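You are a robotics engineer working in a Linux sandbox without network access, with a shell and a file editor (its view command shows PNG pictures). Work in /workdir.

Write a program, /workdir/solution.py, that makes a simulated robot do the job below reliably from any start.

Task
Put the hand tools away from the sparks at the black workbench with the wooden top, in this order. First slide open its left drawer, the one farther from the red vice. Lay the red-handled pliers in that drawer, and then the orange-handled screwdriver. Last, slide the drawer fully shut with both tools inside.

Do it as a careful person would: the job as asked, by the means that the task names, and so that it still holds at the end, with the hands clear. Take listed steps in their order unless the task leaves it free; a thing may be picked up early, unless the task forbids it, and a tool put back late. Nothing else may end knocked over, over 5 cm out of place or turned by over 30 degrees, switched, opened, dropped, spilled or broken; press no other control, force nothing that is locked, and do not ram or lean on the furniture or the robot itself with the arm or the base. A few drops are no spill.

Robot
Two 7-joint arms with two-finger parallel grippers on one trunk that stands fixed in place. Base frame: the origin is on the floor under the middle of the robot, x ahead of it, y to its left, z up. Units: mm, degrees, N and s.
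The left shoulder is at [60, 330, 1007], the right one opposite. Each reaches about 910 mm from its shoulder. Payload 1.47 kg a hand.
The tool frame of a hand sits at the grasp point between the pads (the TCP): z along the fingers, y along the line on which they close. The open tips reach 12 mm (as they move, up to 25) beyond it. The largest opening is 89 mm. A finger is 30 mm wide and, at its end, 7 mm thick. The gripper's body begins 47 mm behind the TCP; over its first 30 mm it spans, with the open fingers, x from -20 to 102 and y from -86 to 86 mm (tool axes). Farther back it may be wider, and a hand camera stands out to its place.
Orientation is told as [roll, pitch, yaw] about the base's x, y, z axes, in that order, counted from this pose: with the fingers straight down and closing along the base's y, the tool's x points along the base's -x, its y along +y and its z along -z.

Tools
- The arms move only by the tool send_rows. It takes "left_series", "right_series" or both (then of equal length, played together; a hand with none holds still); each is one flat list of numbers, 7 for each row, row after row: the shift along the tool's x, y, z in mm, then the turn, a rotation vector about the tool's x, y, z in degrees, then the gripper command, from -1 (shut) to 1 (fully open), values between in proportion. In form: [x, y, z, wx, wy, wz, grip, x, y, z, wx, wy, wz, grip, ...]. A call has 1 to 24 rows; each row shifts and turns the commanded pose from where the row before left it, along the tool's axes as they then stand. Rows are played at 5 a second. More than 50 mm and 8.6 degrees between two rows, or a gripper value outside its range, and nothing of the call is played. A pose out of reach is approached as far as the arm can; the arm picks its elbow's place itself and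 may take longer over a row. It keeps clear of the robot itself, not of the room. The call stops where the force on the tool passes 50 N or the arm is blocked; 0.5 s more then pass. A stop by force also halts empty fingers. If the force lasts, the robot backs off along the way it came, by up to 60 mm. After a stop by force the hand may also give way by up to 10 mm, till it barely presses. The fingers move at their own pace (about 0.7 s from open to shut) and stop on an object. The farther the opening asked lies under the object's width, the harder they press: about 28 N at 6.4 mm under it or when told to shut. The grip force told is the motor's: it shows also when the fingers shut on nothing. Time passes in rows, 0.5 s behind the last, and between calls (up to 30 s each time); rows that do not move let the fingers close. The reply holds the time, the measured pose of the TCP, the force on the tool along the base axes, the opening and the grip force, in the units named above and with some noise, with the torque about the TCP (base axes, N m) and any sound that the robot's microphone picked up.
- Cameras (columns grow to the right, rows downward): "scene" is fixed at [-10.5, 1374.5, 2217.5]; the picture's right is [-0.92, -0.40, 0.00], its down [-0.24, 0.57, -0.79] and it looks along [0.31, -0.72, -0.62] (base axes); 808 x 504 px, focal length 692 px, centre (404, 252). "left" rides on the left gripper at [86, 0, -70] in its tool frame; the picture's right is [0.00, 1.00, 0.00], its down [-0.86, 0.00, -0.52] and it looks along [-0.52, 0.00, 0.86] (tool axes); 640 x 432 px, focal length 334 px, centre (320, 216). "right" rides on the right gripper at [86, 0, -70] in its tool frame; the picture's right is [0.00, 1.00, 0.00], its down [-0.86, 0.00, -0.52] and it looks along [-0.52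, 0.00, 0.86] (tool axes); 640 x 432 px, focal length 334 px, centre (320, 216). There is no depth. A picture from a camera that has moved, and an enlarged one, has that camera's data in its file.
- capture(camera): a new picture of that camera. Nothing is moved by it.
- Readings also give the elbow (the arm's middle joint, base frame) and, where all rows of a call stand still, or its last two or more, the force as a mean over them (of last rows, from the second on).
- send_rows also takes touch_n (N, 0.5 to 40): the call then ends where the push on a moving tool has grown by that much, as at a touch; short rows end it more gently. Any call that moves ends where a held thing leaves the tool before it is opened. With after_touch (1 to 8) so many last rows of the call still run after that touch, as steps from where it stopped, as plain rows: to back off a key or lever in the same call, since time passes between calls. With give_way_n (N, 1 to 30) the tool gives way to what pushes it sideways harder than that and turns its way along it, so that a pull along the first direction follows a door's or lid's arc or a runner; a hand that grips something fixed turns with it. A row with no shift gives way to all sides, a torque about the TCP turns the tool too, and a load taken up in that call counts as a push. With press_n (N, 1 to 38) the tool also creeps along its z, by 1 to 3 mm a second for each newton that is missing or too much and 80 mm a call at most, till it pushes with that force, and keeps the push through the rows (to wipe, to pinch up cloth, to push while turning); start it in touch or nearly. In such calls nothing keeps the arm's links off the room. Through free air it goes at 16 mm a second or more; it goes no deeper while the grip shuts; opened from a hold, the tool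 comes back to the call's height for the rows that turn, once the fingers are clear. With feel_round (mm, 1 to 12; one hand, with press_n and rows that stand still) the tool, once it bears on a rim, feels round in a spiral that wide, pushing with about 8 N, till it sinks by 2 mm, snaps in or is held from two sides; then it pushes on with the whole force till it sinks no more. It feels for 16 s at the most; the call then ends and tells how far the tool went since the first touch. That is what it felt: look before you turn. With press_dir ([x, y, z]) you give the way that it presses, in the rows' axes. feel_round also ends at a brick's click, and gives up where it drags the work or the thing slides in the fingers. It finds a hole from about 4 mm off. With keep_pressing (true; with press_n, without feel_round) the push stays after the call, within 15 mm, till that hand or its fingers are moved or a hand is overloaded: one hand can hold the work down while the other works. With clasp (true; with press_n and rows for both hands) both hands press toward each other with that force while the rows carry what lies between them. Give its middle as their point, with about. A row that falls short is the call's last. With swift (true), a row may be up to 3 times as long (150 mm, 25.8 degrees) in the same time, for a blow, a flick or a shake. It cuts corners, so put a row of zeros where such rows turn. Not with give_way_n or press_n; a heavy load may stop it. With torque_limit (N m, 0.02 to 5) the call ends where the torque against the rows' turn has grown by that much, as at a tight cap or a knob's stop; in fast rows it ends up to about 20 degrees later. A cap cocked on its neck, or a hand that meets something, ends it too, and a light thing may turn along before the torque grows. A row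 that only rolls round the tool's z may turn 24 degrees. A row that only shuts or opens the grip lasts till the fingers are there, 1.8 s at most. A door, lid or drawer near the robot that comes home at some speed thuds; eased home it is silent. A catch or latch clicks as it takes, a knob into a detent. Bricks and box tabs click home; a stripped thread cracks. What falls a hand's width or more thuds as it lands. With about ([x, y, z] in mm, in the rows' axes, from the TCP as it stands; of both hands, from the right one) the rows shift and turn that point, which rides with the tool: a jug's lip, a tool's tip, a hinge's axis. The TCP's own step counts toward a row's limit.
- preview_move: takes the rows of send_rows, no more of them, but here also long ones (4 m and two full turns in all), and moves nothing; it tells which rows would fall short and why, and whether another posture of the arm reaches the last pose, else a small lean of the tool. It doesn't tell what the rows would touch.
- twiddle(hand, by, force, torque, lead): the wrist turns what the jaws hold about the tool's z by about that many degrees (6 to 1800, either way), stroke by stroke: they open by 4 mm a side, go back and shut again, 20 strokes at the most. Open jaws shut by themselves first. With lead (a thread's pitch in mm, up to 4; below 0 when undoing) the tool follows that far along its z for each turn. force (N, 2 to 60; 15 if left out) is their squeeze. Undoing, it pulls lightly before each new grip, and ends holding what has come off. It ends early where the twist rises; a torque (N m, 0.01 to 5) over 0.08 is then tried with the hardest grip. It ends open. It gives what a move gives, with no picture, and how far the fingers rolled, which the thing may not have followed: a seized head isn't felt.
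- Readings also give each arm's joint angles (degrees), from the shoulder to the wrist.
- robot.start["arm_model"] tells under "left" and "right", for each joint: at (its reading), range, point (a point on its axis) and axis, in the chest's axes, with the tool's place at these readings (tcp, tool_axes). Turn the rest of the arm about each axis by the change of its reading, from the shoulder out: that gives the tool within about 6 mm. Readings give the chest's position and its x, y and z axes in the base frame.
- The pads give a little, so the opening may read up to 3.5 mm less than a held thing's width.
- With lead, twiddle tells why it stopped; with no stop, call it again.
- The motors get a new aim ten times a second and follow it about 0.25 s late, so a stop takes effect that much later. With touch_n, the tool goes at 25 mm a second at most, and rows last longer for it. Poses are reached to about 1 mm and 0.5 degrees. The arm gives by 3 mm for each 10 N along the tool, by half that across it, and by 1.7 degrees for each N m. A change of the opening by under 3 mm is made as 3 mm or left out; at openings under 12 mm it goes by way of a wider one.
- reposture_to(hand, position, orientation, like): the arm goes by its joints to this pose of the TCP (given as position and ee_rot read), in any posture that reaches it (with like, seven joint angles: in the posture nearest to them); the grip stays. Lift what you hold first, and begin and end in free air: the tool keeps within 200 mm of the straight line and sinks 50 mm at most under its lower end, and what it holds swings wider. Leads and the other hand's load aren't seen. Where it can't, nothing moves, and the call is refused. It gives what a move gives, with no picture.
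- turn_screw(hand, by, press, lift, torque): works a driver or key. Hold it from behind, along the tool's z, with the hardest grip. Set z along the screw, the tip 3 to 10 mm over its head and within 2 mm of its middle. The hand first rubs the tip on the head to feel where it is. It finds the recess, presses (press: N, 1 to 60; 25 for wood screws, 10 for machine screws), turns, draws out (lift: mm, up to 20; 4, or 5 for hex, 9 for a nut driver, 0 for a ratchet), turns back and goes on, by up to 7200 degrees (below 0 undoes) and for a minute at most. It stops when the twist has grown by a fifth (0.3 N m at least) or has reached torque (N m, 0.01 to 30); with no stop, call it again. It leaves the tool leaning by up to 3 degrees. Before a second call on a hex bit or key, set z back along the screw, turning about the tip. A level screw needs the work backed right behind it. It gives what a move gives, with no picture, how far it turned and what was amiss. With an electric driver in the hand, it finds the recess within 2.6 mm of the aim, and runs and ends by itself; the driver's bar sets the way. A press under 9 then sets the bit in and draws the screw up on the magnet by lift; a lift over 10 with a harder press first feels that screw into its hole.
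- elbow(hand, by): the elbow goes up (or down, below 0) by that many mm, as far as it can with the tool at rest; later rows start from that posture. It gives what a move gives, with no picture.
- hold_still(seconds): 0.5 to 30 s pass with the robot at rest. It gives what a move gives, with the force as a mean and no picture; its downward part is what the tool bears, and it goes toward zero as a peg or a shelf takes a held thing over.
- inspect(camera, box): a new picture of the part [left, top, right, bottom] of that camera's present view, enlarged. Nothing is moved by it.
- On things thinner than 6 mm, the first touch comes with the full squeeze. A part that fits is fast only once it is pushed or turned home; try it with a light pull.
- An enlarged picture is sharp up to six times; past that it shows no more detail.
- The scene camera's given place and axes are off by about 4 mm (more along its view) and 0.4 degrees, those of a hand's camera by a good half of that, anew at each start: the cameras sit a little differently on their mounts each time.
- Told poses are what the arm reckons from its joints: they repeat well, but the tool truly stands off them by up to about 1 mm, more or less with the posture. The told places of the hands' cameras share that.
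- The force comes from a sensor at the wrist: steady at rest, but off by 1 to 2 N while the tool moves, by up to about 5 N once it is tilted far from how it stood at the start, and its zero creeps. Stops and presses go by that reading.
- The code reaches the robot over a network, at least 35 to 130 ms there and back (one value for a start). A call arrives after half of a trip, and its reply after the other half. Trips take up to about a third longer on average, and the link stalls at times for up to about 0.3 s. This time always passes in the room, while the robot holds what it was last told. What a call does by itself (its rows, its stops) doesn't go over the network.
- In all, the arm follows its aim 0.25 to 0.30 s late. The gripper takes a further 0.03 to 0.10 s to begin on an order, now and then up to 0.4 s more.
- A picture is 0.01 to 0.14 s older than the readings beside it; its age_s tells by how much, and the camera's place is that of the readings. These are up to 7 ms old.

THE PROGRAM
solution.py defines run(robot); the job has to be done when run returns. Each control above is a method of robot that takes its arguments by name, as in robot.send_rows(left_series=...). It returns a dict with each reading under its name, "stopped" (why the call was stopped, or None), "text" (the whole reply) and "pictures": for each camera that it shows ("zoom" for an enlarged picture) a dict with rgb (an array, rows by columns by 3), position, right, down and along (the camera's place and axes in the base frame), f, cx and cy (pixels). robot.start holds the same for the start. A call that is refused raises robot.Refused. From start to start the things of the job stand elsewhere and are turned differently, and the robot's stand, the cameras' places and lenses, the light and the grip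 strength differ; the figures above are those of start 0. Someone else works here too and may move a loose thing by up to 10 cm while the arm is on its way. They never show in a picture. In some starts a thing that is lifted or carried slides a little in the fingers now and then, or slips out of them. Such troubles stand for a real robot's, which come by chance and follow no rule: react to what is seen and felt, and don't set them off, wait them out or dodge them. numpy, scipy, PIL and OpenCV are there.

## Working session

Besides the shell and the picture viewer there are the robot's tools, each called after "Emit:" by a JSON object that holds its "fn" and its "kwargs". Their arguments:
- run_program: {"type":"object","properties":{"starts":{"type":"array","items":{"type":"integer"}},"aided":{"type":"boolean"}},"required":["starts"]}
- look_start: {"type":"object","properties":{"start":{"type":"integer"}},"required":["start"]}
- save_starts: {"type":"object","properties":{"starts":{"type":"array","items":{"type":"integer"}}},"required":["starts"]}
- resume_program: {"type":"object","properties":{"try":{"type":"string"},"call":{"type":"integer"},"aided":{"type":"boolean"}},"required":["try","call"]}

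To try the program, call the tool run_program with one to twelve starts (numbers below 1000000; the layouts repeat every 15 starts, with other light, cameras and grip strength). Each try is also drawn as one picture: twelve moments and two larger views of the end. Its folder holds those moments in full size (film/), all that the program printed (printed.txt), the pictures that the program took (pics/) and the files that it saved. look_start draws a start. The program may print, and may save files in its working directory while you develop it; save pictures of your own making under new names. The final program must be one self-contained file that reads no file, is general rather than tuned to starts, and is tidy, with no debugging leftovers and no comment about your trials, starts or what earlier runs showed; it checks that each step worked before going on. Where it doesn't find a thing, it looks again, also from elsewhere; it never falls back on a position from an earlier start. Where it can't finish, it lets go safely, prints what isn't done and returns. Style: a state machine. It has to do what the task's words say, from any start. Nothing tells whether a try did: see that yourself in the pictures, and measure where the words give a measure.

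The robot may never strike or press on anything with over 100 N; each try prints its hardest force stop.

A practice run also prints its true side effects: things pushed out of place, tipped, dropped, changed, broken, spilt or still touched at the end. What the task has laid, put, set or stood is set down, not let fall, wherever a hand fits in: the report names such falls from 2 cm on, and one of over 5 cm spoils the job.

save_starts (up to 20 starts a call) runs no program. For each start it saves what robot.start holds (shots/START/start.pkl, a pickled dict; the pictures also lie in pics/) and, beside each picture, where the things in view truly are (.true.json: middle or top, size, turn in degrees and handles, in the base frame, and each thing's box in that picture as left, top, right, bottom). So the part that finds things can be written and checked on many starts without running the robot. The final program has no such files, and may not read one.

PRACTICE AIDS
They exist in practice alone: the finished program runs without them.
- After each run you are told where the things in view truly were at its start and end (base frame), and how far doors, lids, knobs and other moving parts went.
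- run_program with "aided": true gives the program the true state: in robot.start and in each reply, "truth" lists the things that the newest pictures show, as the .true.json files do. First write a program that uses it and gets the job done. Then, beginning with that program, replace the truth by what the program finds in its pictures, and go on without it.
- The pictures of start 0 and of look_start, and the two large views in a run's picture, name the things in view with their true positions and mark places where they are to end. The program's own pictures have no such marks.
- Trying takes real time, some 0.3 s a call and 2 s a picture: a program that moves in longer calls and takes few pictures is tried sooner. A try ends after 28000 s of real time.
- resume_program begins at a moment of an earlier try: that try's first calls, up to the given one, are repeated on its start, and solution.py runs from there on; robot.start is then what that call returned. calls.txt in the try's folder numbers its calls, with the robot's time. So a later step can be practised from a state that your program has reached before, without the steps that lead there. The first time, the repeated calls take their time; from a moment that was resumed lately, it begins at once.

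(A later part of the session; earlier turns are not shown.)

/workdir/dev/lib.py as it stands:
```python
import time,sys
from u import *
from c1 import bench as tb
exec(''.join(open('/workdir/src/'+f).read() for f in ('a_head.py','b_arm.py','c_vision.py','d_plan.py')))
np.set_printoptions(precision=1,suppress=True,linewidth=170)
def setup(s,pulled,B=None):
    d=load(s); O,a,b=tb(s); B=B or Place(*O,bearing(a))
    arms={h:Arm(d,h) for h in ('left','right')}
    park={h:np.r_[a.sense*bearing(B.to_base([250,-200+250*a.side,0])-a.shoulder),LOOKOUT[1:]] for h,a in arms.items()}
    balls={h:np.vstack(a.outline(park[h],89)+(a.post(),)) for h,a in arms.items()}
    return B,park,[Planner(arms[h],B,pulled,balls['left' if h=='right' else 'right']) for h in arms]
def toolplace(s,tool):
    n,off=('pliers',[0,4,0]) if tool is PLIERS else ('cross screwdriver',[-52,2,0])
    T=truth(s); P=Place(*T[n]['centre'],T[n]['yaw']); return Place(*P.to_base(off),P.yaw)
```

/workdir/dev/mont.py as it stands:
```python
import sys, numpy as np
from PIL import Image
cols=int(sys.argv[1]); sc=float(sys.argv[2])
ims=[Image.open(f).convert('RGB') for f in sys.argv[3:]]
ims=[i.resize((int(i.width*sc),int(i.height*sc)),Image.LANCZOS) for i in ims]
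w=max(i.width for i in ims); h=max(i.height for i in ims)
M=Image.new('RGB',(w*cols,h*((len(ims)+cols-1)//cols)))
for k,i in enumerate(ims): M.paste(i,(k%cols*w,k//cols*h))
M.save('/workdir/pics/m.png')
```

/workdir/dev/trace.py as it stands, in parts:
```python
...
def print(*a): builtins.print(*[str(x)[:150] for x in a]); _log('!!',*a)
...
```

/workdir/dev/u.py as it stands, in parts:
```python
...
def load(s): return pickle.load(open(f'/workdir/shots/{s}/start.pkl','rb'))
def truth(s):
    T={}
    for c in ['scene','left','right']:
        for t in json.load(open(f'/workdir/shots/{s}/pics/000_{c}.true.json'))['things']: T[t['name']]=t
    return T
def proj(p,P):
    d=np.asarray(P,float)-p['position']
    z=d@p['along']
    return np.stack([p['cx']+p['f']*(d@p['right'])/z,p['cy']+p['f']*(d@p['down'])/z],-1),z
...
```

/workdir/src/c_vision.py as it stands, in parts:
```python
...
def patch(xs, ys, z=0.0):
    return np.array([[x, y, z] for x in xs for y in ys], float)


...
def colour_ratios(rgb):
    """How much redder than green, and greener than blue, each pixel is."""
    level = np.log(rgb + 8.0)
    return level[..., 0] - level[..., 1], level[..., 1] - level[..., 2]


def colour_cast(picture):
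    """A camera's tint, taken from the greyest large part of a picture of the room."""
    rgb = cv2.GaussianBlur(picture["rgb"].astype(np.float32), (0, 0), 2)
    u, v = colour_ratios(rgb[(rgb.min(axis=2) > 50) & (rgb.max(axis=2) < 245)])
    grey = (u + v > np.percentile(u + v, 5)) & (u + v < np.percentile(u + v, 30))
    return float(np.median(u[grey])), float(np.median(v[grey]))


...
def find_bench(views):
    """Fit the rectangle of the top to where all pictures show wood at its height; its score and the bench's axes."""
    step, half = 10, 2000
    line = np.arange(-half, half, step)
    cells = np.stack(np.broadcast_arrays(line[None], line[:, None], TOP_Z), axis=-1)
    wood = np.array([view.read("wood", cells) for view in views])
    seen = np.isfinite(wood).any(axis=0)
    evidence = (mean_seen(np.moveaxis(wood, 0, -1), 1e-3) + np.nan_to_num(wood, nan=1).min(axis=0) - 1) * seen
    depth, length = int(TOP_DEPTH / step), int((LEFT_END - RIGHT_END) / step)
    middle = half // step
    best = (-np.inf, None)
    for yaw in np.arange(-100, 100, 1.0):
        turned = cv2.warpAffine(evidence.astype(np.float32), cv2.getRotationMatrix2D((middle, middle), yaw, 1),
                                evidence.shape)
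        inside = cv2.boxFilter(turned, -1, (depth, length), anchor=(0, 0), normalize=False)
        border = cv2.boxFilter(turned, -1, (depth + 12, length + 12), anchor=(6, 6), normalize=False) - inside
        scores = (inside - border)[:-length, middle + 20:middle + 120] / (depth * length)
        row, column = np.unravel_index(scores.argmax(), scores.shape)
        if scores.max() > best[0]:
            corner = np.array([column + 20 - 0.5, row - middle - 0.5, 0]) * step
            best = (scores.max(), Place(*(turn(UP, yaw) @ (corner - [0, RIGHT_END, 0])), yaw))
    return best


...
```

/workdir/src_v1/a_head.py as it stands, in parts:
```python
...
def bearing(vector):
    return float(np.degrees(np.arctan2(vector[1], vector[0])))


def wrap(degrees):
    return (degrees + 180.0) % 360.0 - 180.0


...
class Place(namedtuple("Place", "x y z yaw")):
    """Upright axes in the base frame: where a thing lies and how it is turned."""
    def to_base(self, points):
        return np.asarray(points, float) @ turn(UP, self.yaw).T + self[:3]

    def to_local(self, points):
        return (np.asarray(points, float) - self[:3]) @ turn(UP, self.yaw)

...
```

```bash
cd /workdir; grep -v "^   post" runs/009_start26/trace.txt | sed -n '/== look_for_tool/,$p' | cut -c1-200 | head -90
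```

```text
== look_for_tool t=67.5 pulled=289.9 arm=right
   find_tool pliers z900 1.12 [ 799.9 -407.7  907.   117. ] g=-4.0
   find_tool pliers z900 1.13 [ 808.  -403.7  907.   117. ] g=-4.0
   find_tool pliers z900 1.14 [ 809.1 -408.8  907.   118. ] g=-4.0
== reach_for_tool t=71.7 pulled=289.9 arm=right
   rows r n=1  p=[ 748.8 -394.2 1024.9] err=[ 0.1 -0.4  0.1] F=[-0.8  0.2  0.1] w=75.9 g=0.0 q=[  4  37  -4  61 -20  72  68]  
== check_tool t=81.3 pulled=289.9 arm=right
   find_tool pliers z900 1.11 [ 804.8 -403.7  907.   119. ] g=-4.0
== take_tool t=81.3 pulled=289.9 arm=right Grasp(facing=180, skew=0, pitch=24, roll=0)
   rows r n=18 5 p=[ 799.1 -393.9  952.3] err=[-0.3 -0.1 -0.7] F=[-0.7 -0.1 -0.3] w=75.9 g=0.0 q=[  3  54  -4  44 -19  71  66]  
   find_tool pliers z900 1.11 [ 807.2 -405.6  907.   116. ] g=-4.0
   rows r n=1 5 p=[ 803.2 -395.6  953. ] err=[ 0.9 -0.1 -0. ] F=[-0.6 -0.2 -0.2] w=75.9 g=0.0 q=[  3  58  -4  36 -18  76  68]  
   rows r n=10 3 p=[ 807.6 -405.4  927.2] err=[0.2 0.5 0.2] F=[-0.5 -0.2 -0.1] w=75.9 g=0.1 q=[  2  60  -5  38 -18  72  68]  
   rows r n=1  p=[ 807.5 -405.7  927.5] err=[0.1 0.2 0.5] F=[ 0.3 -0.2 -0.1] w=50.1 g=27.9 q=[  2  60  -5  38 -18  72  68]  
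!! take_tool: there is no way to the drawer with the pliers held so
== recover t=94.3 pulled=289.9 arm=right
   rows r n=1  p=[ 807.5 -405.7  927.5] err=[0.1 0.2 0.5] F=[-0.3 -0.4  0. ] w=68.4 g=0.1 q=[  2  60  -5  38 -18  72  68]  
   rows r n=2  p=[ 804.9 -400.5  939.6] err=[ 0.2 -0.1 -1.1] F=[-1.   0.2 -0.4] w=68.4 g=0.1 q=[  3  59  -5  37 -18  74  68]  
   rows r n=5  p=[ 750.3 -395.  1025.7] err=[0.3 0.2 0.7] F=[-1.1 -0.1  0.2] w=68.4 g=0.1 q=[  4  38  -5  59 -19  73  68]  
== check_open t=98.8 pulled=289.9 arm=right
   rows r n=1  p=[ 219.3  127.3 1072.5] err=[-0.2  0.2  0.1] F=[0.1 0.3 0.7] w=88.8 g=0.0 q=[ 84  -4   2 111 -37  74  97]  
   find_handle [-271.9    3.   799.5]
== look_for_tool t=105.1 pulled=289.9 arm=right
   find_tool pliers z900 1.14 [ 801.3 -407.3  907.   118. ] g=-4.0
   find_tool pliers z900 1.14 [ 809.2 -405.   907.   118. ] g=-4.0
   find_tool pliers z900 1.14 [ 811.6 -408.   907.   118. ] g=-4.0
== reach_for_tool t=109.7 pulled=289.9 arm=right
   rows r n=1  p=[ 747.7 -394.  1025.3] err=[-0.3 -0.3  0.4] F=[-0.5  0.2  0.1] w=75.9 g=0.0 q=[  3  33  -3  69 -19  65  69]  
== check_tool t=119.7 pulled=289.9 arm=right
   find_tool pliers z900 1.10 [ 806.5 -403.3  907.   119. ] g=-4.0
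== take_tool t=119.7 pulled=289.9 arm=right Grasp(facing=180, skew=0, pitch=24, roll=4)
   rows r n=18 5 p=[ 797.2 -394.9  956.4] err=[-0.4 -0.7  1.2] F=[-0.8 -0.1  0.1] w=75.9 g=0.0 q=[  2  47  -4  56 -18  63  68]  
   find_tool pliers z900 1.12 [ 804.7 -402.7  907.   119. ] g=-4.0
   rows r n=1 5 p=[ 795.1 -393.6  956.4] err=[-0.7 -0.   1.2] F=[-0.6  0.   0. ] w=75.9 g=0.1 q=[  2  46  -4  57 -19  62  69]  
   rows r n=10 3 p=[ 802.1 -402.8  930.3] err=[-0.9  0.   1.1] F=[-0.3  0.2  0.2] w=75.9 g=0.1 q=[  2  49  -4  57 -18  60  69]  
   rows r n=1  p=[ 802.5 -402.9  930.8] err=[-0.5 -0.1  1.6] F=[0.4 0.2 2.2] w=48.0 g=27.8 q=[  1  49  -4  57 -18  60  69]  
== carry_tool t=132.8 pulled=289.9 arm=right
   rows r n=9  p=[ 747.6 -398.3 1015.4] err=[-0.4 -1.   0.4] F=[-0.6 -0.2 -1.9] w=48.0 g=27.6 q=[  1  32  -2  71 -20  63  69]  
   rows r n=24  p=[ 574.8 -124.3 1014.6] err=[0. 0. 0.] F=[-0.4 -0.3 -0.3] w=0.0 g=22.8 q=[ 27  15   5  92 -26  76 112] stopped in row 16 (right hand): the held thing left the tool; the comm ['heard: 
!! carry_tool: the pliers slipped from the fingers
== recover t=139.9 pulled=289.9 arm=right
   rows r n=1  p=[ 574.6 -124.1 1014.6] err=[-0.2  0.2  0. ] F=[-0.5  0.  -0.1] w=68.1 g=0.0 q=[ 27  15   5  92 -26  76 112]  
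   rows r n=2  p=[ 572.  -118.7 1028.3] err=[0.1 0.1 0. ] F=[-0.5 -0.1 -0.3] w=68.1 g=0.1 q=[ 28  15   5  90 -26  78 112]  
   rows r n=1  p=[ 572.  -118.9 1028.1] err=[ 0.1 -0.1 -0.2] F=[-0.5  0.  -0.2] w=68.1 g=0.1 q=[ 28  15   5  90 -26  78 112]  
== check_open t=143.3 pulled=289.9 arm=right
   rows r n=1  p=[ 219.4  127.4 1072.4] err=[-0.1  0.3  0. ] F=[0.2 0.6 0.6] w=88.8 g=0.1 q=[ 84  -4   2 111 -37  74  97]  
   find_handle [-270.9    4.   799.5]
   find_tool pliers z747 -
   find_tool pliers z900 -
   rows r n=1  p=[ 199.5   59.6 1057.7] err=[ 0.5 -0.2 -0.2] F=[0.2 0.1 1. ] w=88.8 g=0.1 q=[ 84 -25   4 136 -43  62 107]  
   find_tool pliers z747 -
   find_tool pliers z900 -
   rows r n=1  p=[ 201.7  174.8 1062.5] err=[-0.   0.1  0.1] F=[0.  0.4 0.8] w=88.8 g=0.0 q=[ 84   6   5 101 -38  76  73]  
   find_tool pliers z747 -
   find_tool pliers z900 -
   rows r n=1  p=[ 277.3  127.2 1085.4] err=[-0.3  0.  -0.3] F=[0.  0.1 0.6] w=88.8 g=0.1 q=[ 76  -2  -1 104 -26  72  81]  
   find_tool pliers z747 -
   find_tool pliers z900 -
   rows r n=1  p=[ 119.   125.3 1019.8] err=[ 0.3  0.5 -0.3] F=[ 0.2 -0.1  0.3] w=88.8 g=0.0 q=[ 82  -4   9 114 -20  71 -82]  
   find_tool pliers z747 -
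   find_tool pliers z900 0.66 [ 527.6 -196.6  907.   159. ] g=0.0
== look_for_tool t=161.3 pulled=289.9 arm=right
   find_tool pliers z900 -
   find_tool pliers z900 0.83 [ 550.9 -144.2  907.    92. ] g=-2.0
   find_tool pliers z900 0.95 [ 552.5 -174.9  907.    93. ] g=-2.0
== reach_for_tool t=167.7 pulled=289.9 arm=right
   rows r n=1  p=[ 553.  -177.2 1025.7] err=[ 0.4 -0.3  0.7] F=[ 0.  -0.1  0.5] w=80.1 g=0.1 q=[ 17   7   0  98   0  74 104]  
== check_tool t=176.8 pulled=289.9 arm=right
   find_tool pliers z900 1.14 [ 550.7 -162.3  907.    92. ] g=-2.0
== take_tool t=176.8 pulled=289.9 arm=right Grasp(facing=180, skew=0, pitch=0, roll=0)
   rows r n=16 5 p=[ 550.  -164.2  948.6] err=[-0.8  0.1 -0.3] F=[ 0.  -0.6  0.4] w=80.1 g=0.1 q=[ 18  10   1 108   0  62 107]  
   find_tool pliers z900 1.12 [ 549.2 -163.7  907.    93. ] g=-2.0
   rows r n=1 5 p=[ 548.7 -165.9  948.9] err=[-0.6 -0.2  0. ] F=[0.1 0.  0.2] w=80.1 g=0.2 q=[ 18  10   1 108   0  62 106]  
   rows r n=9 3 p=[ 548.5 -165.6  922.2] err=[-0.8  0.1 -0.7] F=[ 0.  -0.4  0.2] w=80.1 g=0.0 q=[ 18  11   1 111   0  58 106]  
   rows r n=1  p=[ 548.7 -165.8  923.5] err=[-0.6 -0.1  0.6] F=[-0.4 -0.7  2.6] w=50.7 g=27.8 q=[ 18  11   1 111   0  58 106]  
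== carry_tool t=189.0 pulled=289.9 arm=right
   rows r n=8  p=[ 548.7 -165.6  974.7] err=[0. 0. 0.] F=[-0.1 -0.6  0.2] w=13.2 g=2.7 q=[ 18   8   1 106   0  66 106] stopped in row 5 (right hand): the held thing left the tool; the comma 
!! carry_tool: the pliers slipped from the fingers
== recover t=190.6 pulled=289.9 arm=right
   rows r n=1  p=[ 548.9 -165.6  974.9] err=[0.2 0.  0.2] F=[-0.1 -0.4  0.4] w=68.1 g=0.0 q=[ 18   8   1 105   0  66 106]  
   rows r n=2  p=[ 548.9 -165.5  989.3] err=[ 0.3  0.1 -0.4] F=[ 0.2 -0.1  0. ] w=68.1 g=0.0 q=[ 18   8   1 104   0  68 106]  
   rows r n=2  p=[ 549.3 -165.1 1023.7] err=[ 0.7  0.5 -1.3] F=[-0.2 -0.3  0. ] w=68.1 g=0.1 q=[ 18   7   1  99   0  74 106]  
== check_open t=195.0 pulled=289.9 arm=right
   rows r n=1  p=[ 219.9  126.9 1072.1] err=[ 0.4 -0.2 -0.3] F=[0.  0.2 0.6] w=88.8 g=0.0 q=[ 82  -4   4 111 -37  74  96]  
   find_handle [-272.2    3.3  799.5]
   find_tool pliers z747 -
   find_tool pliers z900 -
   rows r n=1  p=[ 198.7   59.8 1057.8] err=[-0.3  0.  -0.1] F=[0.1 0.5 0.9] w=88.8 g=0.0 q=[ 82 -25   6 136 -42  61 107]  
   find_tool pliers z747 -
   find_tool pliers z900 -
```

```bash
cd /workdir; grep -v "^   post" runs/009_start17/trace.txt | sed -n '/== carry_tool/,$p' | grep -v "w=88.8" | cut -c1-230 | head -120 | tail -75; ls runs/009_start17/pics/*.png | tail -14
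```

```text
   rows r n=10  p=[ 389.1 -383.7 1024.1] err=[-0.1 -0.  -0.9] F=[ 0.6 -0.1 -0.2] w=68.0 g=0.1 q=[-22 -29  11 134   5  74 -59]  
== check_open t=149.3 pulled=269.0 arm=right
   find_handle [-256.    -3.   799.5]
   find_tool pliers z747 1.15 [ 391.2 -379.7  754.    44. ] g=-4.0
== look_for_tool t=152.6 pulled=269.0 arm=right
   find_tool screwdriver z900 1.07 [ 756.9 -620.8  915.5  142. ] g=2.0
   find_tool screwdriver z900 1.07 [ 772.6 -618.5  915.5  148. ] g=2.0
   find_tool screwdriver z900 0.88 [ 764.  -613.9  915.5  144. ] g=2.0
== reach_for_tool t=158.9 pulled=269.0 arm=right
   rows r n=1  p=[ 694.6 -590.4 1025. ] err=[0.2 0.4 0. ] F=[0.7 0.1 0.1] w=60.1 g=0.0 q=[-21  31   0  69  -5  64  19]  
== check_tool t=167.7 pulled=269.0 arm=right
   find_tool screwdriver z900 1.14 [ 767.7 -614.1  915.5  147. ] g=2.0
== take_tool t=167.7 pulled=269.0 arm=right Grasp(facing=180, skew=0, pitch=16, roll=0)
   rows r n=17 5 p=[ 755.4 -605.6  971. ] err=[ 0.   0.5 -0.2] F=[ 0.6 -0.1  0. ] w=60.1 g=0.1 q=[-21  50   1  47  -5  67  14]  
   find_tool screwdriver z900 1.10 [ 763.1 -614.6  915.5  145. ] g=2.0
   rows r n=1 5 p=[ 750.7 -606.3  970.1] err=[-0.4 -0.1 -1.1] F=[0.8 0.3 0. ] w=60.1 g=0.1 q=[-21  49   1  50  -5  66  15]  
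   rows r n=15 3 p=[ 761.5 -613.5  928.1] err=[ 0.3 -0.2 -0.1] F=[0.5 0.  0.1] w=60.1 g=0.0 q=[-21  53   0  49  -5  62  15]  
   rows r n=1  p=[ 761.2 -613.5  928.8] err=[-0.  -0.2  0.6] F=[0.9 0.3 1.8] w=33.6 g=22.1 q=[-21  53   0  49  -5  62  15]  
== carry_tool t=179.1 pulled=269.0 arm=right
   rows r n=9  p=[ 710.5 -592.2 1013.5] err=[0. 0. 0.] F=[0.8 0.3 0.4] w=0.0 g=18.0 q=[-21  35   0  66  -4  64  15] stopped in row 9 (right hand): the held thing left the tool; the comma 
!! carry_tool: the screwdriver slipped from the fingers
== recover t=181.8 pulled=269.0 arm=right
   rows r n=1  p=[ 710.6 -592.2 1013.5] err=[0.1 0.  0. ] F=[0.8 0.4 0.2] w=51.7 g=0.0 q=[-21  35   0  66  -4  64  15]  
   rows r n=2  p=[ 707.4 -589.9 1028. ] err=[ 0.3 -0.1  0.1] F=[ 0.8  0.1 -0.2] w=51.7 g=0.1 q=[-21  34   0  65  -4  66  15]  
   rows r n=3  p=[ 655.6 -569.  1027.8] err=[-0.4  0.3 -0.1] F=[0.6 0.5 0.4] w=51.7 g=0.0 q=[-21  20   0  86  -4  59  16]  
== check_open t=185.3 pulled=269.0 arm=right
   find_handle [-256.    -3.   799.5]
   find_tool screwdriver z747 -
   find_tool screwdriver z900 -
   find_tool screwdriver z747 -
   find_tool screwdriver z900 -
   find_tool screwdriver z747 -
   find_tool screwdriver z900 -
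   find_tool screwdriver z747 -
   find_tool screwdriver z900 -
   find_tool screwdriver z747 -
   find_tool screwdriver z900 -
   find_tool screwdriver z747 -
   find_tool screwdriver z900 -
== look_for_tool t=209.7 pulled=269.0 arm=right
   find_tool screwdriver z900 1.12 [ 683.6 -644.8  915.5  131. ] g=2.0
   find_tool screwdriver z900 1.14 [ 698.4 -640.7  915.5  135. ] g=2.0
   find_tool screwdriver z900 0.93 [ 691.8 -639.9  915.5  133. ] g=2.0
== reach_for_tool t=213.7 pulled=269.0 arm=right
   rows r n=1  p=[ 643.3 -610.6 1024.7] err=[ 0.2  0.5 -0.3] F=[0.7 0.3 0.3] w=59.6 g=0.0 q=[-24  29  -1  70  -3  73  21]  
== check_tool t=223.3 pulled=269.0 arm=right
   find_tool screwdriver z900 1.14 [ 692.9 -638.6  915.5  134. ] g=2.0
== take_tool t=223.3 pulled=269.0 arm=right Grasp(facing=180, skew=0, pitch=8, roll=0)
   rows r n=15 5 p=[ 687.7 -633.6  969. ] err=[ 0.4 -0.8 -0.9] F=[0.6 0.4 0.2] w=59.6 g=0.1 q=[-24  43  -1  56  -2  73  22]  
   find_tool screwdriver z900 1.05 [ 688.5 -635.2  915.5  133. ] g=2.0
   rows r n=2 5 p=[ 684.1 -629.6  969.8] err=[ 1.1 -0.3 -0.1] F=[ 0.3 -0.2  0.1] w=59.6 g=0.1 q=[-24  42  -2  59  -2  72  23]  
   rows r n=15 3 p=[ 688.2 -633.8  926.8] err=[ 1.  -0.  -0.1] F=[0.5 0.  0.3] w=59.6 g=0.1 q=[-24  44  -2  63  -2  66  23]  
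   rows r n=1  p=[ 688.  -634.   927.2] err=[ 0.8 -0.2  0.3] F=[1.1 1.5 2.3] w=33.6 g=21.8 q=[-24  43  -2  63  -2  66  22]  
== carry_tool t=235.5 pulled=269.0 arm=right
   rows r n=9  p=[ 640.  -610.  1011.9] err=[ 1.1  0.1 -0.9] F=[ 0.5  0.1 -0.9] w=33.2 g=21.2 q=[-23  28  -2  73  -2  71  22]  
   rows r n=20  p=[ 536.3 -239.7 1012.4] err=[ 1.6  0.2 -0.4] F=[ 0.4  0.6 -1. ] w=33.2 g=21.0 q=[  5   7   8 100  -6  80 150]  
== lay_tool t=242.8 pulled=269.0 arm=right
   rows r n=24 5 p=[ 536.  -240.2  892.9] err=[ 1.3 -0.3 -1. ] F=[ 0.3  0.2 -0.7] w=33.2 g=20.8 q=[  6  12   8 113  -7  62 152]  
   rows r n=19 5 p=[ 536.3 -240.3  799. ] err=[ 1.6 -0.4 -0.8] F=[ 0.5  0.  -0.8] w=33.2 g=20.9 q=[  4  22   9 118 -10  48 154]  
   rows r n=10 2.5 p=[ 537.1 -240.6  773.9] err=[0. 0. 0.] F=[0.6 0.2 0.1] w=33.2 g=20.9 q=[  4  25   8 118 -11  45 155] stopped in row 10 (right hand): the force on the tool changed by as mu 
   rows r n=1  p=[ 537.1 -240.6  773.9] err=[0. 0. 0.] F=[0.5 0.1 0.1] w=52.1 g=0.1 q=[  4  25   8 118 -11  45 155]  
   rows r n=2  p=[ 537.5 -238.8  789.3] err=[-1.1  0.3  0.5] F=[0.2 0.  0.1] w=52.1 g=0.1 q=[  5  23   8 118 -10  47 155]  
   rows r n=10  p=[ 537.8 -238.3 1025.4] err=[-0.8  0.8  0.4] F=[ 0.7 -0.2 -0.4] w=52.1 g=0.2 q=[  5   7   8  98  -5  82 150]  
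== check_open t=259.9 pulled=269.0 arm=right
   find_handle [-254.    -2.   799.5]
   find_tool screwdriver z747 1.14 [ 538.3 -246.3  762.5   47. ] g=2.0
== shut_drawer t=263.9 pulled=269.0 arm=right
   rows r n=1  p=[ 341.1 -152.9  979.9] err=[-0.2  0.5 -0.1] F=[1.6 1.  0.4] w=36.3 g=0.1 q=[ 58 -20   4 144 -47  80  36]  
   rows r n=9  p=[ 335.2 -147.2  806.7] err=[ 0.5 -0.5 -0.1] F=[1.4 2.5 0.8] w=36.3 g=0.0 q=[ 64  32  10 135 -63  93  80]  
   rows r n=10 6 p=[ 369.8 -181.9  799.9] err=[ 0.2 -0.   0. ] F=[1.3 2.2 0.5] w=36.3 g=0.1 q=[ 60  31   6 138 -69  89  81]  
   rows r n=1  p=[ 369.5 -182.   799.1] err=[-0.1 -0.1 -0.8] F=[ 1.5  2.8 -4.2] w=11.1 g=21.6 q=[ 60  31   6 138 -69  89  82]  
   rows r n=1  p=[ 369.5 -182.   799.1] err=[0. 0. 0.] F=[ 0.9  2.8 -1.1] w=11.1 g=22.0 q=[ 60  31   6 138 -69  89  82]  
   rows r n=24 18 p=[ 451.9 -264.   799. ] err=[-1.7  2.9 -0.1] F=[-1.8  5.1  0.7] w=11.1 g=21.9 q=[ 50  29  -4 143 -88  80  82]  
   rows r n=24 18 p=[ 536.  -348.4  798.9] err=[-1.8  3.4 -0.2] F=[-0.7  6.1 -0.5] w=11.1 g=22.1 q=[  41   32  -16  139 -106   71   83]  
   rows r n=2 18 p=[ 542.1 -354.4  798.7] err=[-2.7  4.4 -0.4] F=[-0.9  6.6  0.5] w=11.1 g=21.8 q=[  40   32  -16  138 -107   70   83]  
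runs/009_start17/pics/127_right.png
runs/009_start17/pics/140_right.png
runs/009_start17/pics/143_right.png
runs/009_start17/pics/147_right.png
runs/009_start17/pics/150_right.png
runs/009_start17/pics/154_right.png
runs/009_start17/pics/159_right.png
runs/009_start17/pics/162_scene.png
runs/009_start17/pics/163_right.png
runs/009_start17/pics/164_left.png
runs/009_start17/pics/168_right.png
runs/009_start17/pics/171_right.png
runs/009_start17/pics/188_right.png
runs/009_start17/pics/207_right.png
```

View /workdir/runs/009_start17/film.png

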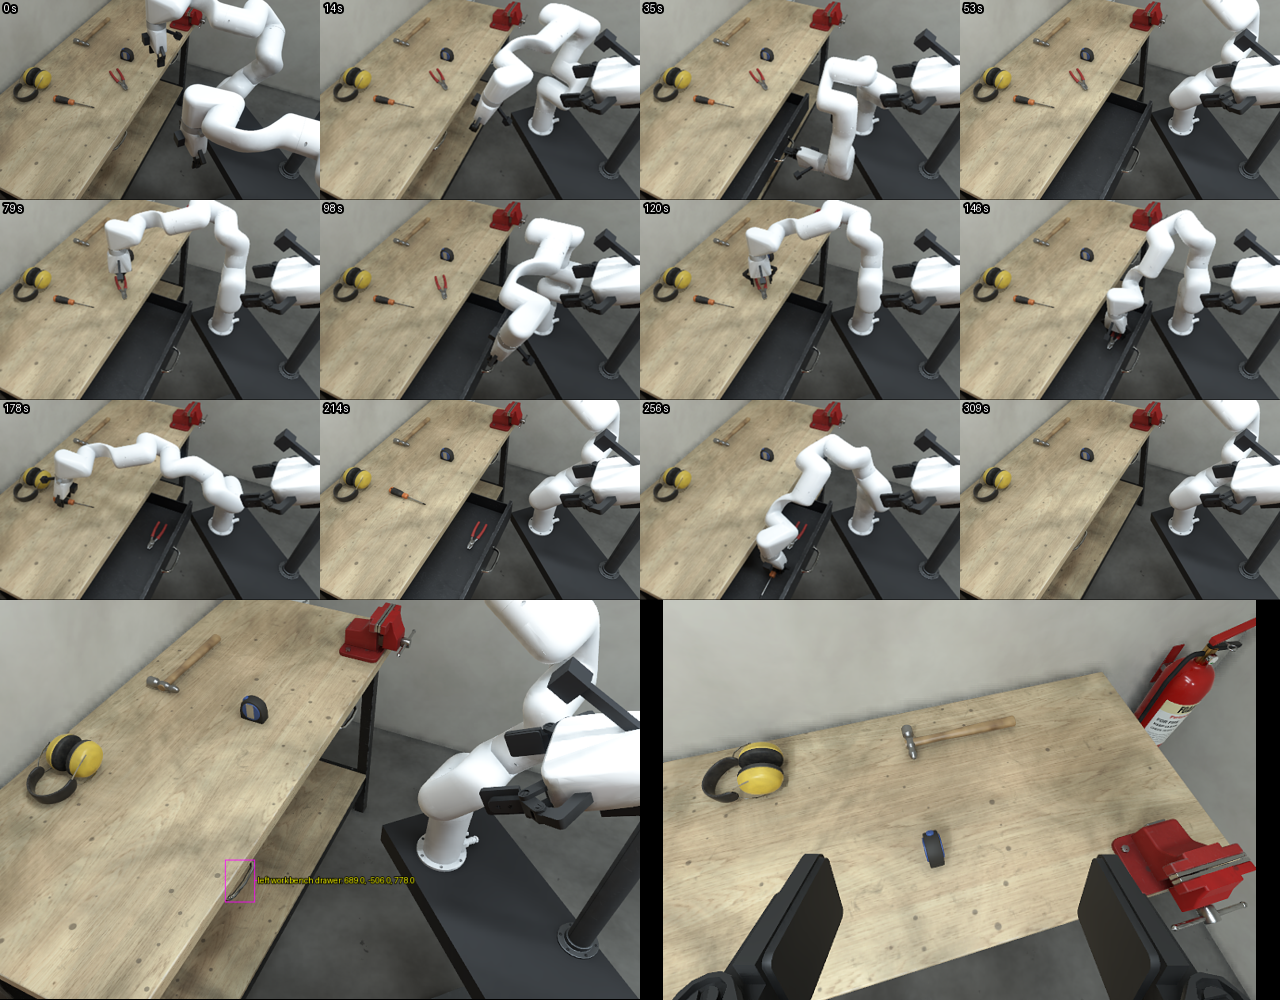

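```bash
cd /workdir/dev && cat > lay.py <<'E'
from lib import *
for s in range(15):
    O,a,b=tb(s); B=Place(*O,bearing(a)); T={}
    for k in range(s,s+1) : T.update(truth(k))
    for k in range(1005+s,1120,15): T.update(truth(k))
    row=f"{s:2d} bench {O[0]:.0f},{O[1]:.0f},{B.yaw:.0f} "
    for n in ('pliers','cross screwdriver','tape measure'):
        if n in T:
            l=B.to_local(T[n]['centre']); row+=f"| {n[:6]} {l[0]:4.0f} {l[1]:5.0f} {wrap(T[n]['yaw']-B.yaw):5.0f} "
    print(row,[ (n,B.to_local(t['centre'])[:2].round().tolist()) for n,t in T.items() if n not in('pliers','cross screwdriver','tape measure') and 'drawer' not in n and 'centre' in t][:3] if s<2 else '')
print(T['tape measure'] if 'tape measure' in T else T.keys())
E
python3 lay.py
```

```text
 0 bench 649,129,-0 | pliers   69  -489    56 | cross    88  -131   149  []
 1 bench 649,179,-0 | pliers   27  -518    79 | cross    70  -149   -16  []
 2 bench 550,-367,-45 | pliers  170  -256   143 | cross   276   -32  -170 | tape m  215  -430     0  
 3 bench 550,-297,-45 | pliers  350  -179   -78 | cross    44   187   -68 | tape m  251  -309     0  
 4 bench 449,129,-0 | pliers   98  -262   172 | cross   306   -60   149 | tape m  251  -310     0  
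 5 bench 649,129,-0 | pliers   53  -231   123 | cross   164   190  -129  
 6 bench 621,-367,-45 | pliers  203  -202  -151 | cross   119    30   -84 | tape m  251  -368     0  
 7 bench 449,129,-0 | pliers  424  -262  -135 | cross   179  -108   166  
 8 bench 550,-297,-45 | pliers  177  -228   179 | cross    84  -117   -18  
 9 bench 649,79,-0 | pliers   65  -479    33 | cross    83  -167    80  
10 bench 599,129,-0 | pliers   70  -438   125 | cross   166   -17   -12  
11 bench 449,129,-0 | pliers  363  -532   117 | cross   304  -250    64  
12 bench 649,179,-0 | pliers   59  -123   -68 | cross   120   146    88 | tape m  251  -323     0  
13 bench 599,129,-0 | pliers   78  -351   123 | cross    83  -157   149  
14 bench 649,129,-0 | pliers  126  -548    48 | cross   100  -347  -119  
dict_keys(['left workbench drawer', 'pliers', 'cross screwdriver'])
```

```bash
cd /workdir/dev && cat > light.py <<'E'
from lib import *
rows=[]
for s in list(range(20))+list(range(1000,1120)):
    d=load(s); O,a,b=tb(s%15); B=Place(*O,bearing(a)); r=[s]
    for c,p in d['pictures'].items():
        uv,z=proj(p,B.to_base(patch(np.arange(20,600,8),np.arange(-800,400,8),900)))
        h,w=p['rgb'].shape[:2]; ok=(z>0)&(uv[:,0]>0)&(uv[:,0]<w-1)&(uv[:,1]>0)&(uv[:,1]<h-1)
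        rgb=cv2.GaussianBlur(p['rgb'].astype('f4'),(0,0),1.5); px=rgb[uv[ok,1].astype(int),uv[ok,0].astype(int)]; px=px[px.min(1)>70]
        ca=colour_cast(p); u,v=colour_ratios(px); warm=u+v-sum(ca)
        r+=[np.median(px[:,0]),np.percentile(warm,25),ca[0],ca[1]]
    rows.append(r)
R=np.array(rows); np.set_printoptions(precision=2)
print(list(d['pictures']))
print(np.percentile(R[:,1:],[0,5,50,95,100],axis=0))
print(R[np.argsort(R[:,2])[:12]])
print(R[np.argsort(R[:,1])[:6]])
pick=[int(x) for x in R[np.argsort(R[:,2])[:4],0]]+[int(x) for x in R[np.argsort(R[:,1])[:2],0]]
import os
os.system('python3 mont.py 6 0.4 '+' '.join(f'/workdir/shots/{s}/pics/000_{c}.png' for c in('scene','right','left') for s in pick))
E
python3 light.py
```

```text
['scene', 'right', 'left']
[[124.33  -0.01  -0.07  -0.06 152.12  -0.06  -0.06  -0.04 125.33  -0.03  -0.12  -0.05]
 [141.7    0.2   -0.04  -0.02 169.28   0.13  -0.03  -0.02 175.23   0.12  -0.04  -0.02]
 [170.49   0.24   0.01   0.04 210.96   0.21   0.02   0.05 217.26   0.2    0.02   0.05]
 [217.23   0.3    0.05   0.09 251.01   0.22   0.07   0.1  253.12   0.22   0.07   0.11]
 [253.42   0.33   0.18   0.16 254.18   0.23   0.14   0.11 254.59   0.23   0.13   0.14]]
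[[1084.    164.93   -0.01   -0.01    0.03  152.98    0.21    0.03    0.05  159.52    0.21    0.03    0.06]
 [1099.    159.59    0.01   -0.      0.01  196.7     0.21    0.05    0.03  209.95    0.21    0.01    0.03]
 [1114.    144.37    0.01    0.      0.    163.96    0.22   -0.      0.04  202.61    0.21    0.      0.03]
 [1001.    172.36    0.06   -0.01    0.01  193.37    0.22    0.03    0.02  175.44    0.21    0.04    0.03]
 [1096.    253.42    0.09    0.18    0.12  231.62    0.16    0.02    0.04  248.55    0.16    0.03    0.05]
 [1072.    221.06    0.18    0.01    0.03  217.55    0.2     0.02    0.08  197.64    0.17    0.03    0.09]
 [1106.    166.63    0.19   -0.01   -0.02  152.12    0.22    0.03    0.01  136.97    0.21    0.01    0.  ]
 [1005.    232.25    0.2     0.01    0.04  221.95    0.13    0.03    0.05  254.19   -0.03    0.07    0.07]
 [1111.    202.26    0.2    -0.03    0.01  253.45    0.11   -0.      0.02  223.04    0.18   -0.05   -0.04]
 [1027.    171.49    0.21    0.03    0.08  205.54    0.21    0.06    0.06  210.8     0.2     0.08    0.1 ]
 [1058.    237.44    0.21    0.11    0.16  246.96    0.19    0.07    0.1   231.55    0.17    0.02    0.1 ]
 [  16.    228.86    0.21   -0.03    0.03  228.87    0.15   -0.03    0.03  218.9     0.15    0.01    0.04]]
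[[  17.    124.33    0.26   -0.01    0.02  246.32    0.2    -0.03    0.02  214.5     0.21   -0.02    0.03]
 [1060.    127.02    0.3    -0.01   -0.    214.84    0.2     0.02    0.04  201.35    0.21    0.      0.03]
 [1017.    134.11    0.24   -0.03    0.06  211.19    0.18    0.03    0.08  220.12    0.19    0.01    0.07]
 [1070.    134.89    0.33   -0.01    0.01  241.7     0.21    0.02    0.04  198.14    0.22    0.01    0.03]
 [1042.    137.36    0.25   -0.03   -0.04  189.61    0.22   -0.03   -0.03  196.32    0.21    0.     -0.01]
 [1105.    138.29    0.26   -0.      0.06  205.63    0.21   -0.01    0.06  204.32    0.21    0.01    0.06]]
```

View /workdir/pics/m.png

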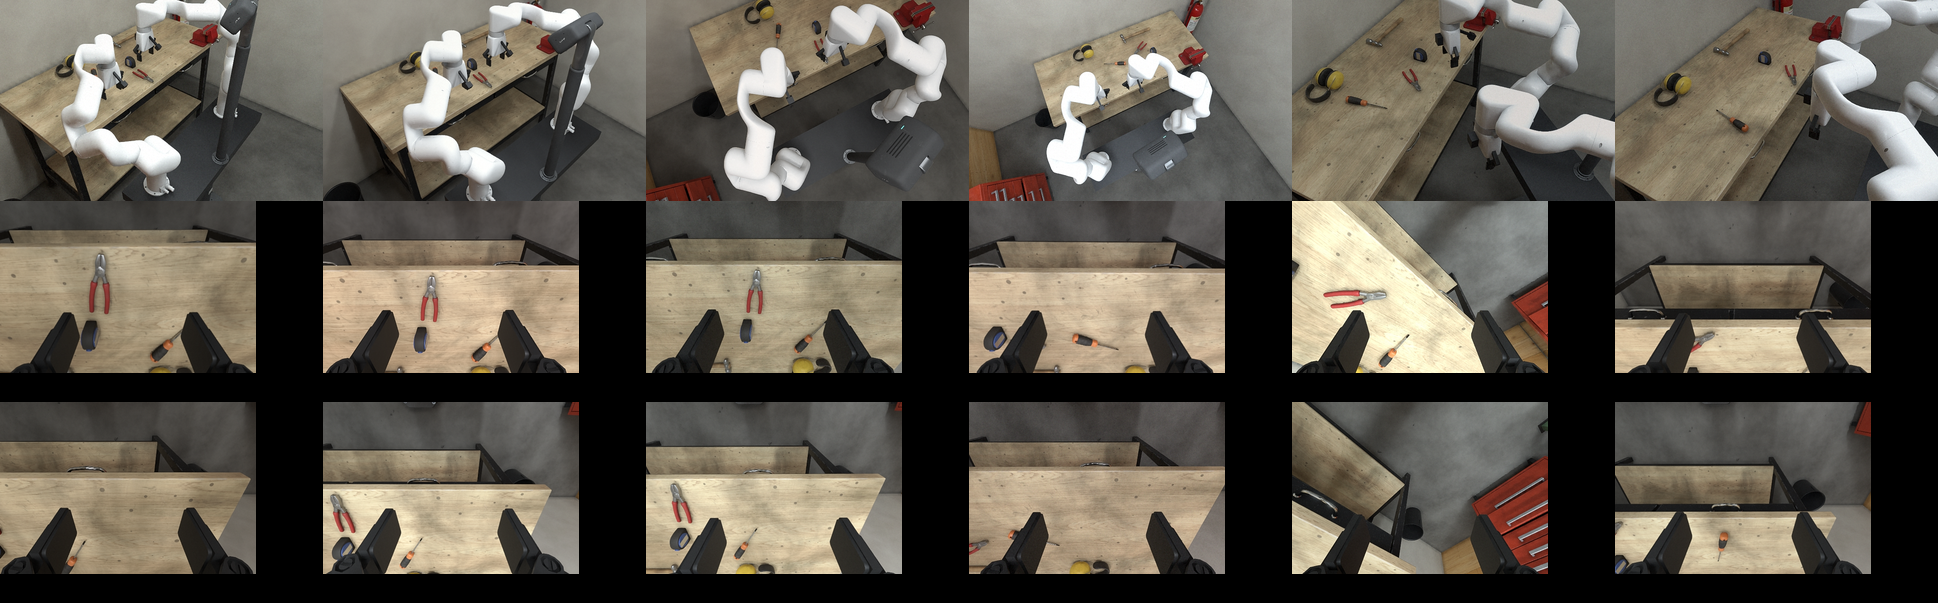

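```bash
cd /workdir/dev && cat >> light.py <<'E'
print('bright')
o=np.argsort(np.minimum(R[:,6],R[:,10])); print(R[o[:8]])
o2=np.argsort(-np.abs(R[:,[3,7,11]]-.02).max(1)); print(R[o2[:6]])
pick=list(dict.fromkeys([int(x) for x in R[o[:4],0]]+[int(x) for x in R[o2[:4],0]]))[:6]
print(pick)
os.system('python3 mont.py 6 0.4 '+' '.join(f'/workdir/shots/{s}/pics/000_{c}.png' for c in('scene','right','left') for s in pick))
E
python3 light.py | sed -n '/bright/,$p'
```

```text
bright
[[1051.    150.73    0.27    0.02    0.08  254.18   -0.06    0.04    0.07  253.22    0.09    0.07    0.12]
 [1005.    232.25    0.2     0.01    0.04  221.95    0.13    0.03    0.05  254.19   -0.03    0.07    0.07]
 [1010.    143.72    0.26   -0.03   -0.    253.97    0.03    0.05    0.05  253.89    0.15   -0.02    0.01]
 [  14.    165.2     0.23    0.01    0.03  219.41    0.13    0.05    0.05  253.3     0.03    0.09    0.08]
 [1085.    173.48    0.23    0.02    0.06  253.35    0.05    0.01    0.05  252.36    0.11    0.03    0.05]
 [1095.    179.51    0.23   -0.05   -0.01  244.55    0.19    0.02   -0.01  254.59    0.05   -0.01   -0.02]
 [1078.    172.58    0.23    0.06    0.05  245.83    0.13    0.04    0.04  253.5     0.09    0.04    0.08]
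 [1115.    208.26    0.23    0.      0.04  224.59    0.12    0.01    0.08  252.65    0.09    0.03    0.1 ]]
[[1096.    253.42    0.09    0.18    0.12  231.62    0.16    0.02    0.04  248.55    0.16    0.03    0.05]
 [1102.    154.72    0.25    0.07    0.08  184.59    0.2     0.02    0.06  184.3     0.19   -0.12   -0.03]
 [1008.    138.52    0.25    0.      0.04  204.54    0.22    0.14    0.1   231.18    0.22    0.03    0.05]
 [   7.    153.43    0.3     0.03    0.02  208.7     0.21    0.07    0.04  218.77    0.2     0.13    0.1 ]
 [1080.    178.78    0.24    0.02    0.03  230.81    0.19   -0.01    0.05  197.9     0.21   -0.08   -0.02]
 [1012.    171.7     0.23    0.12    0.14  197.57    0.21   -0.      0.07  199.04    0.2     0.05    0.1 ]]
[1051, 1005, 1010, 14, 1096, 1102]
```

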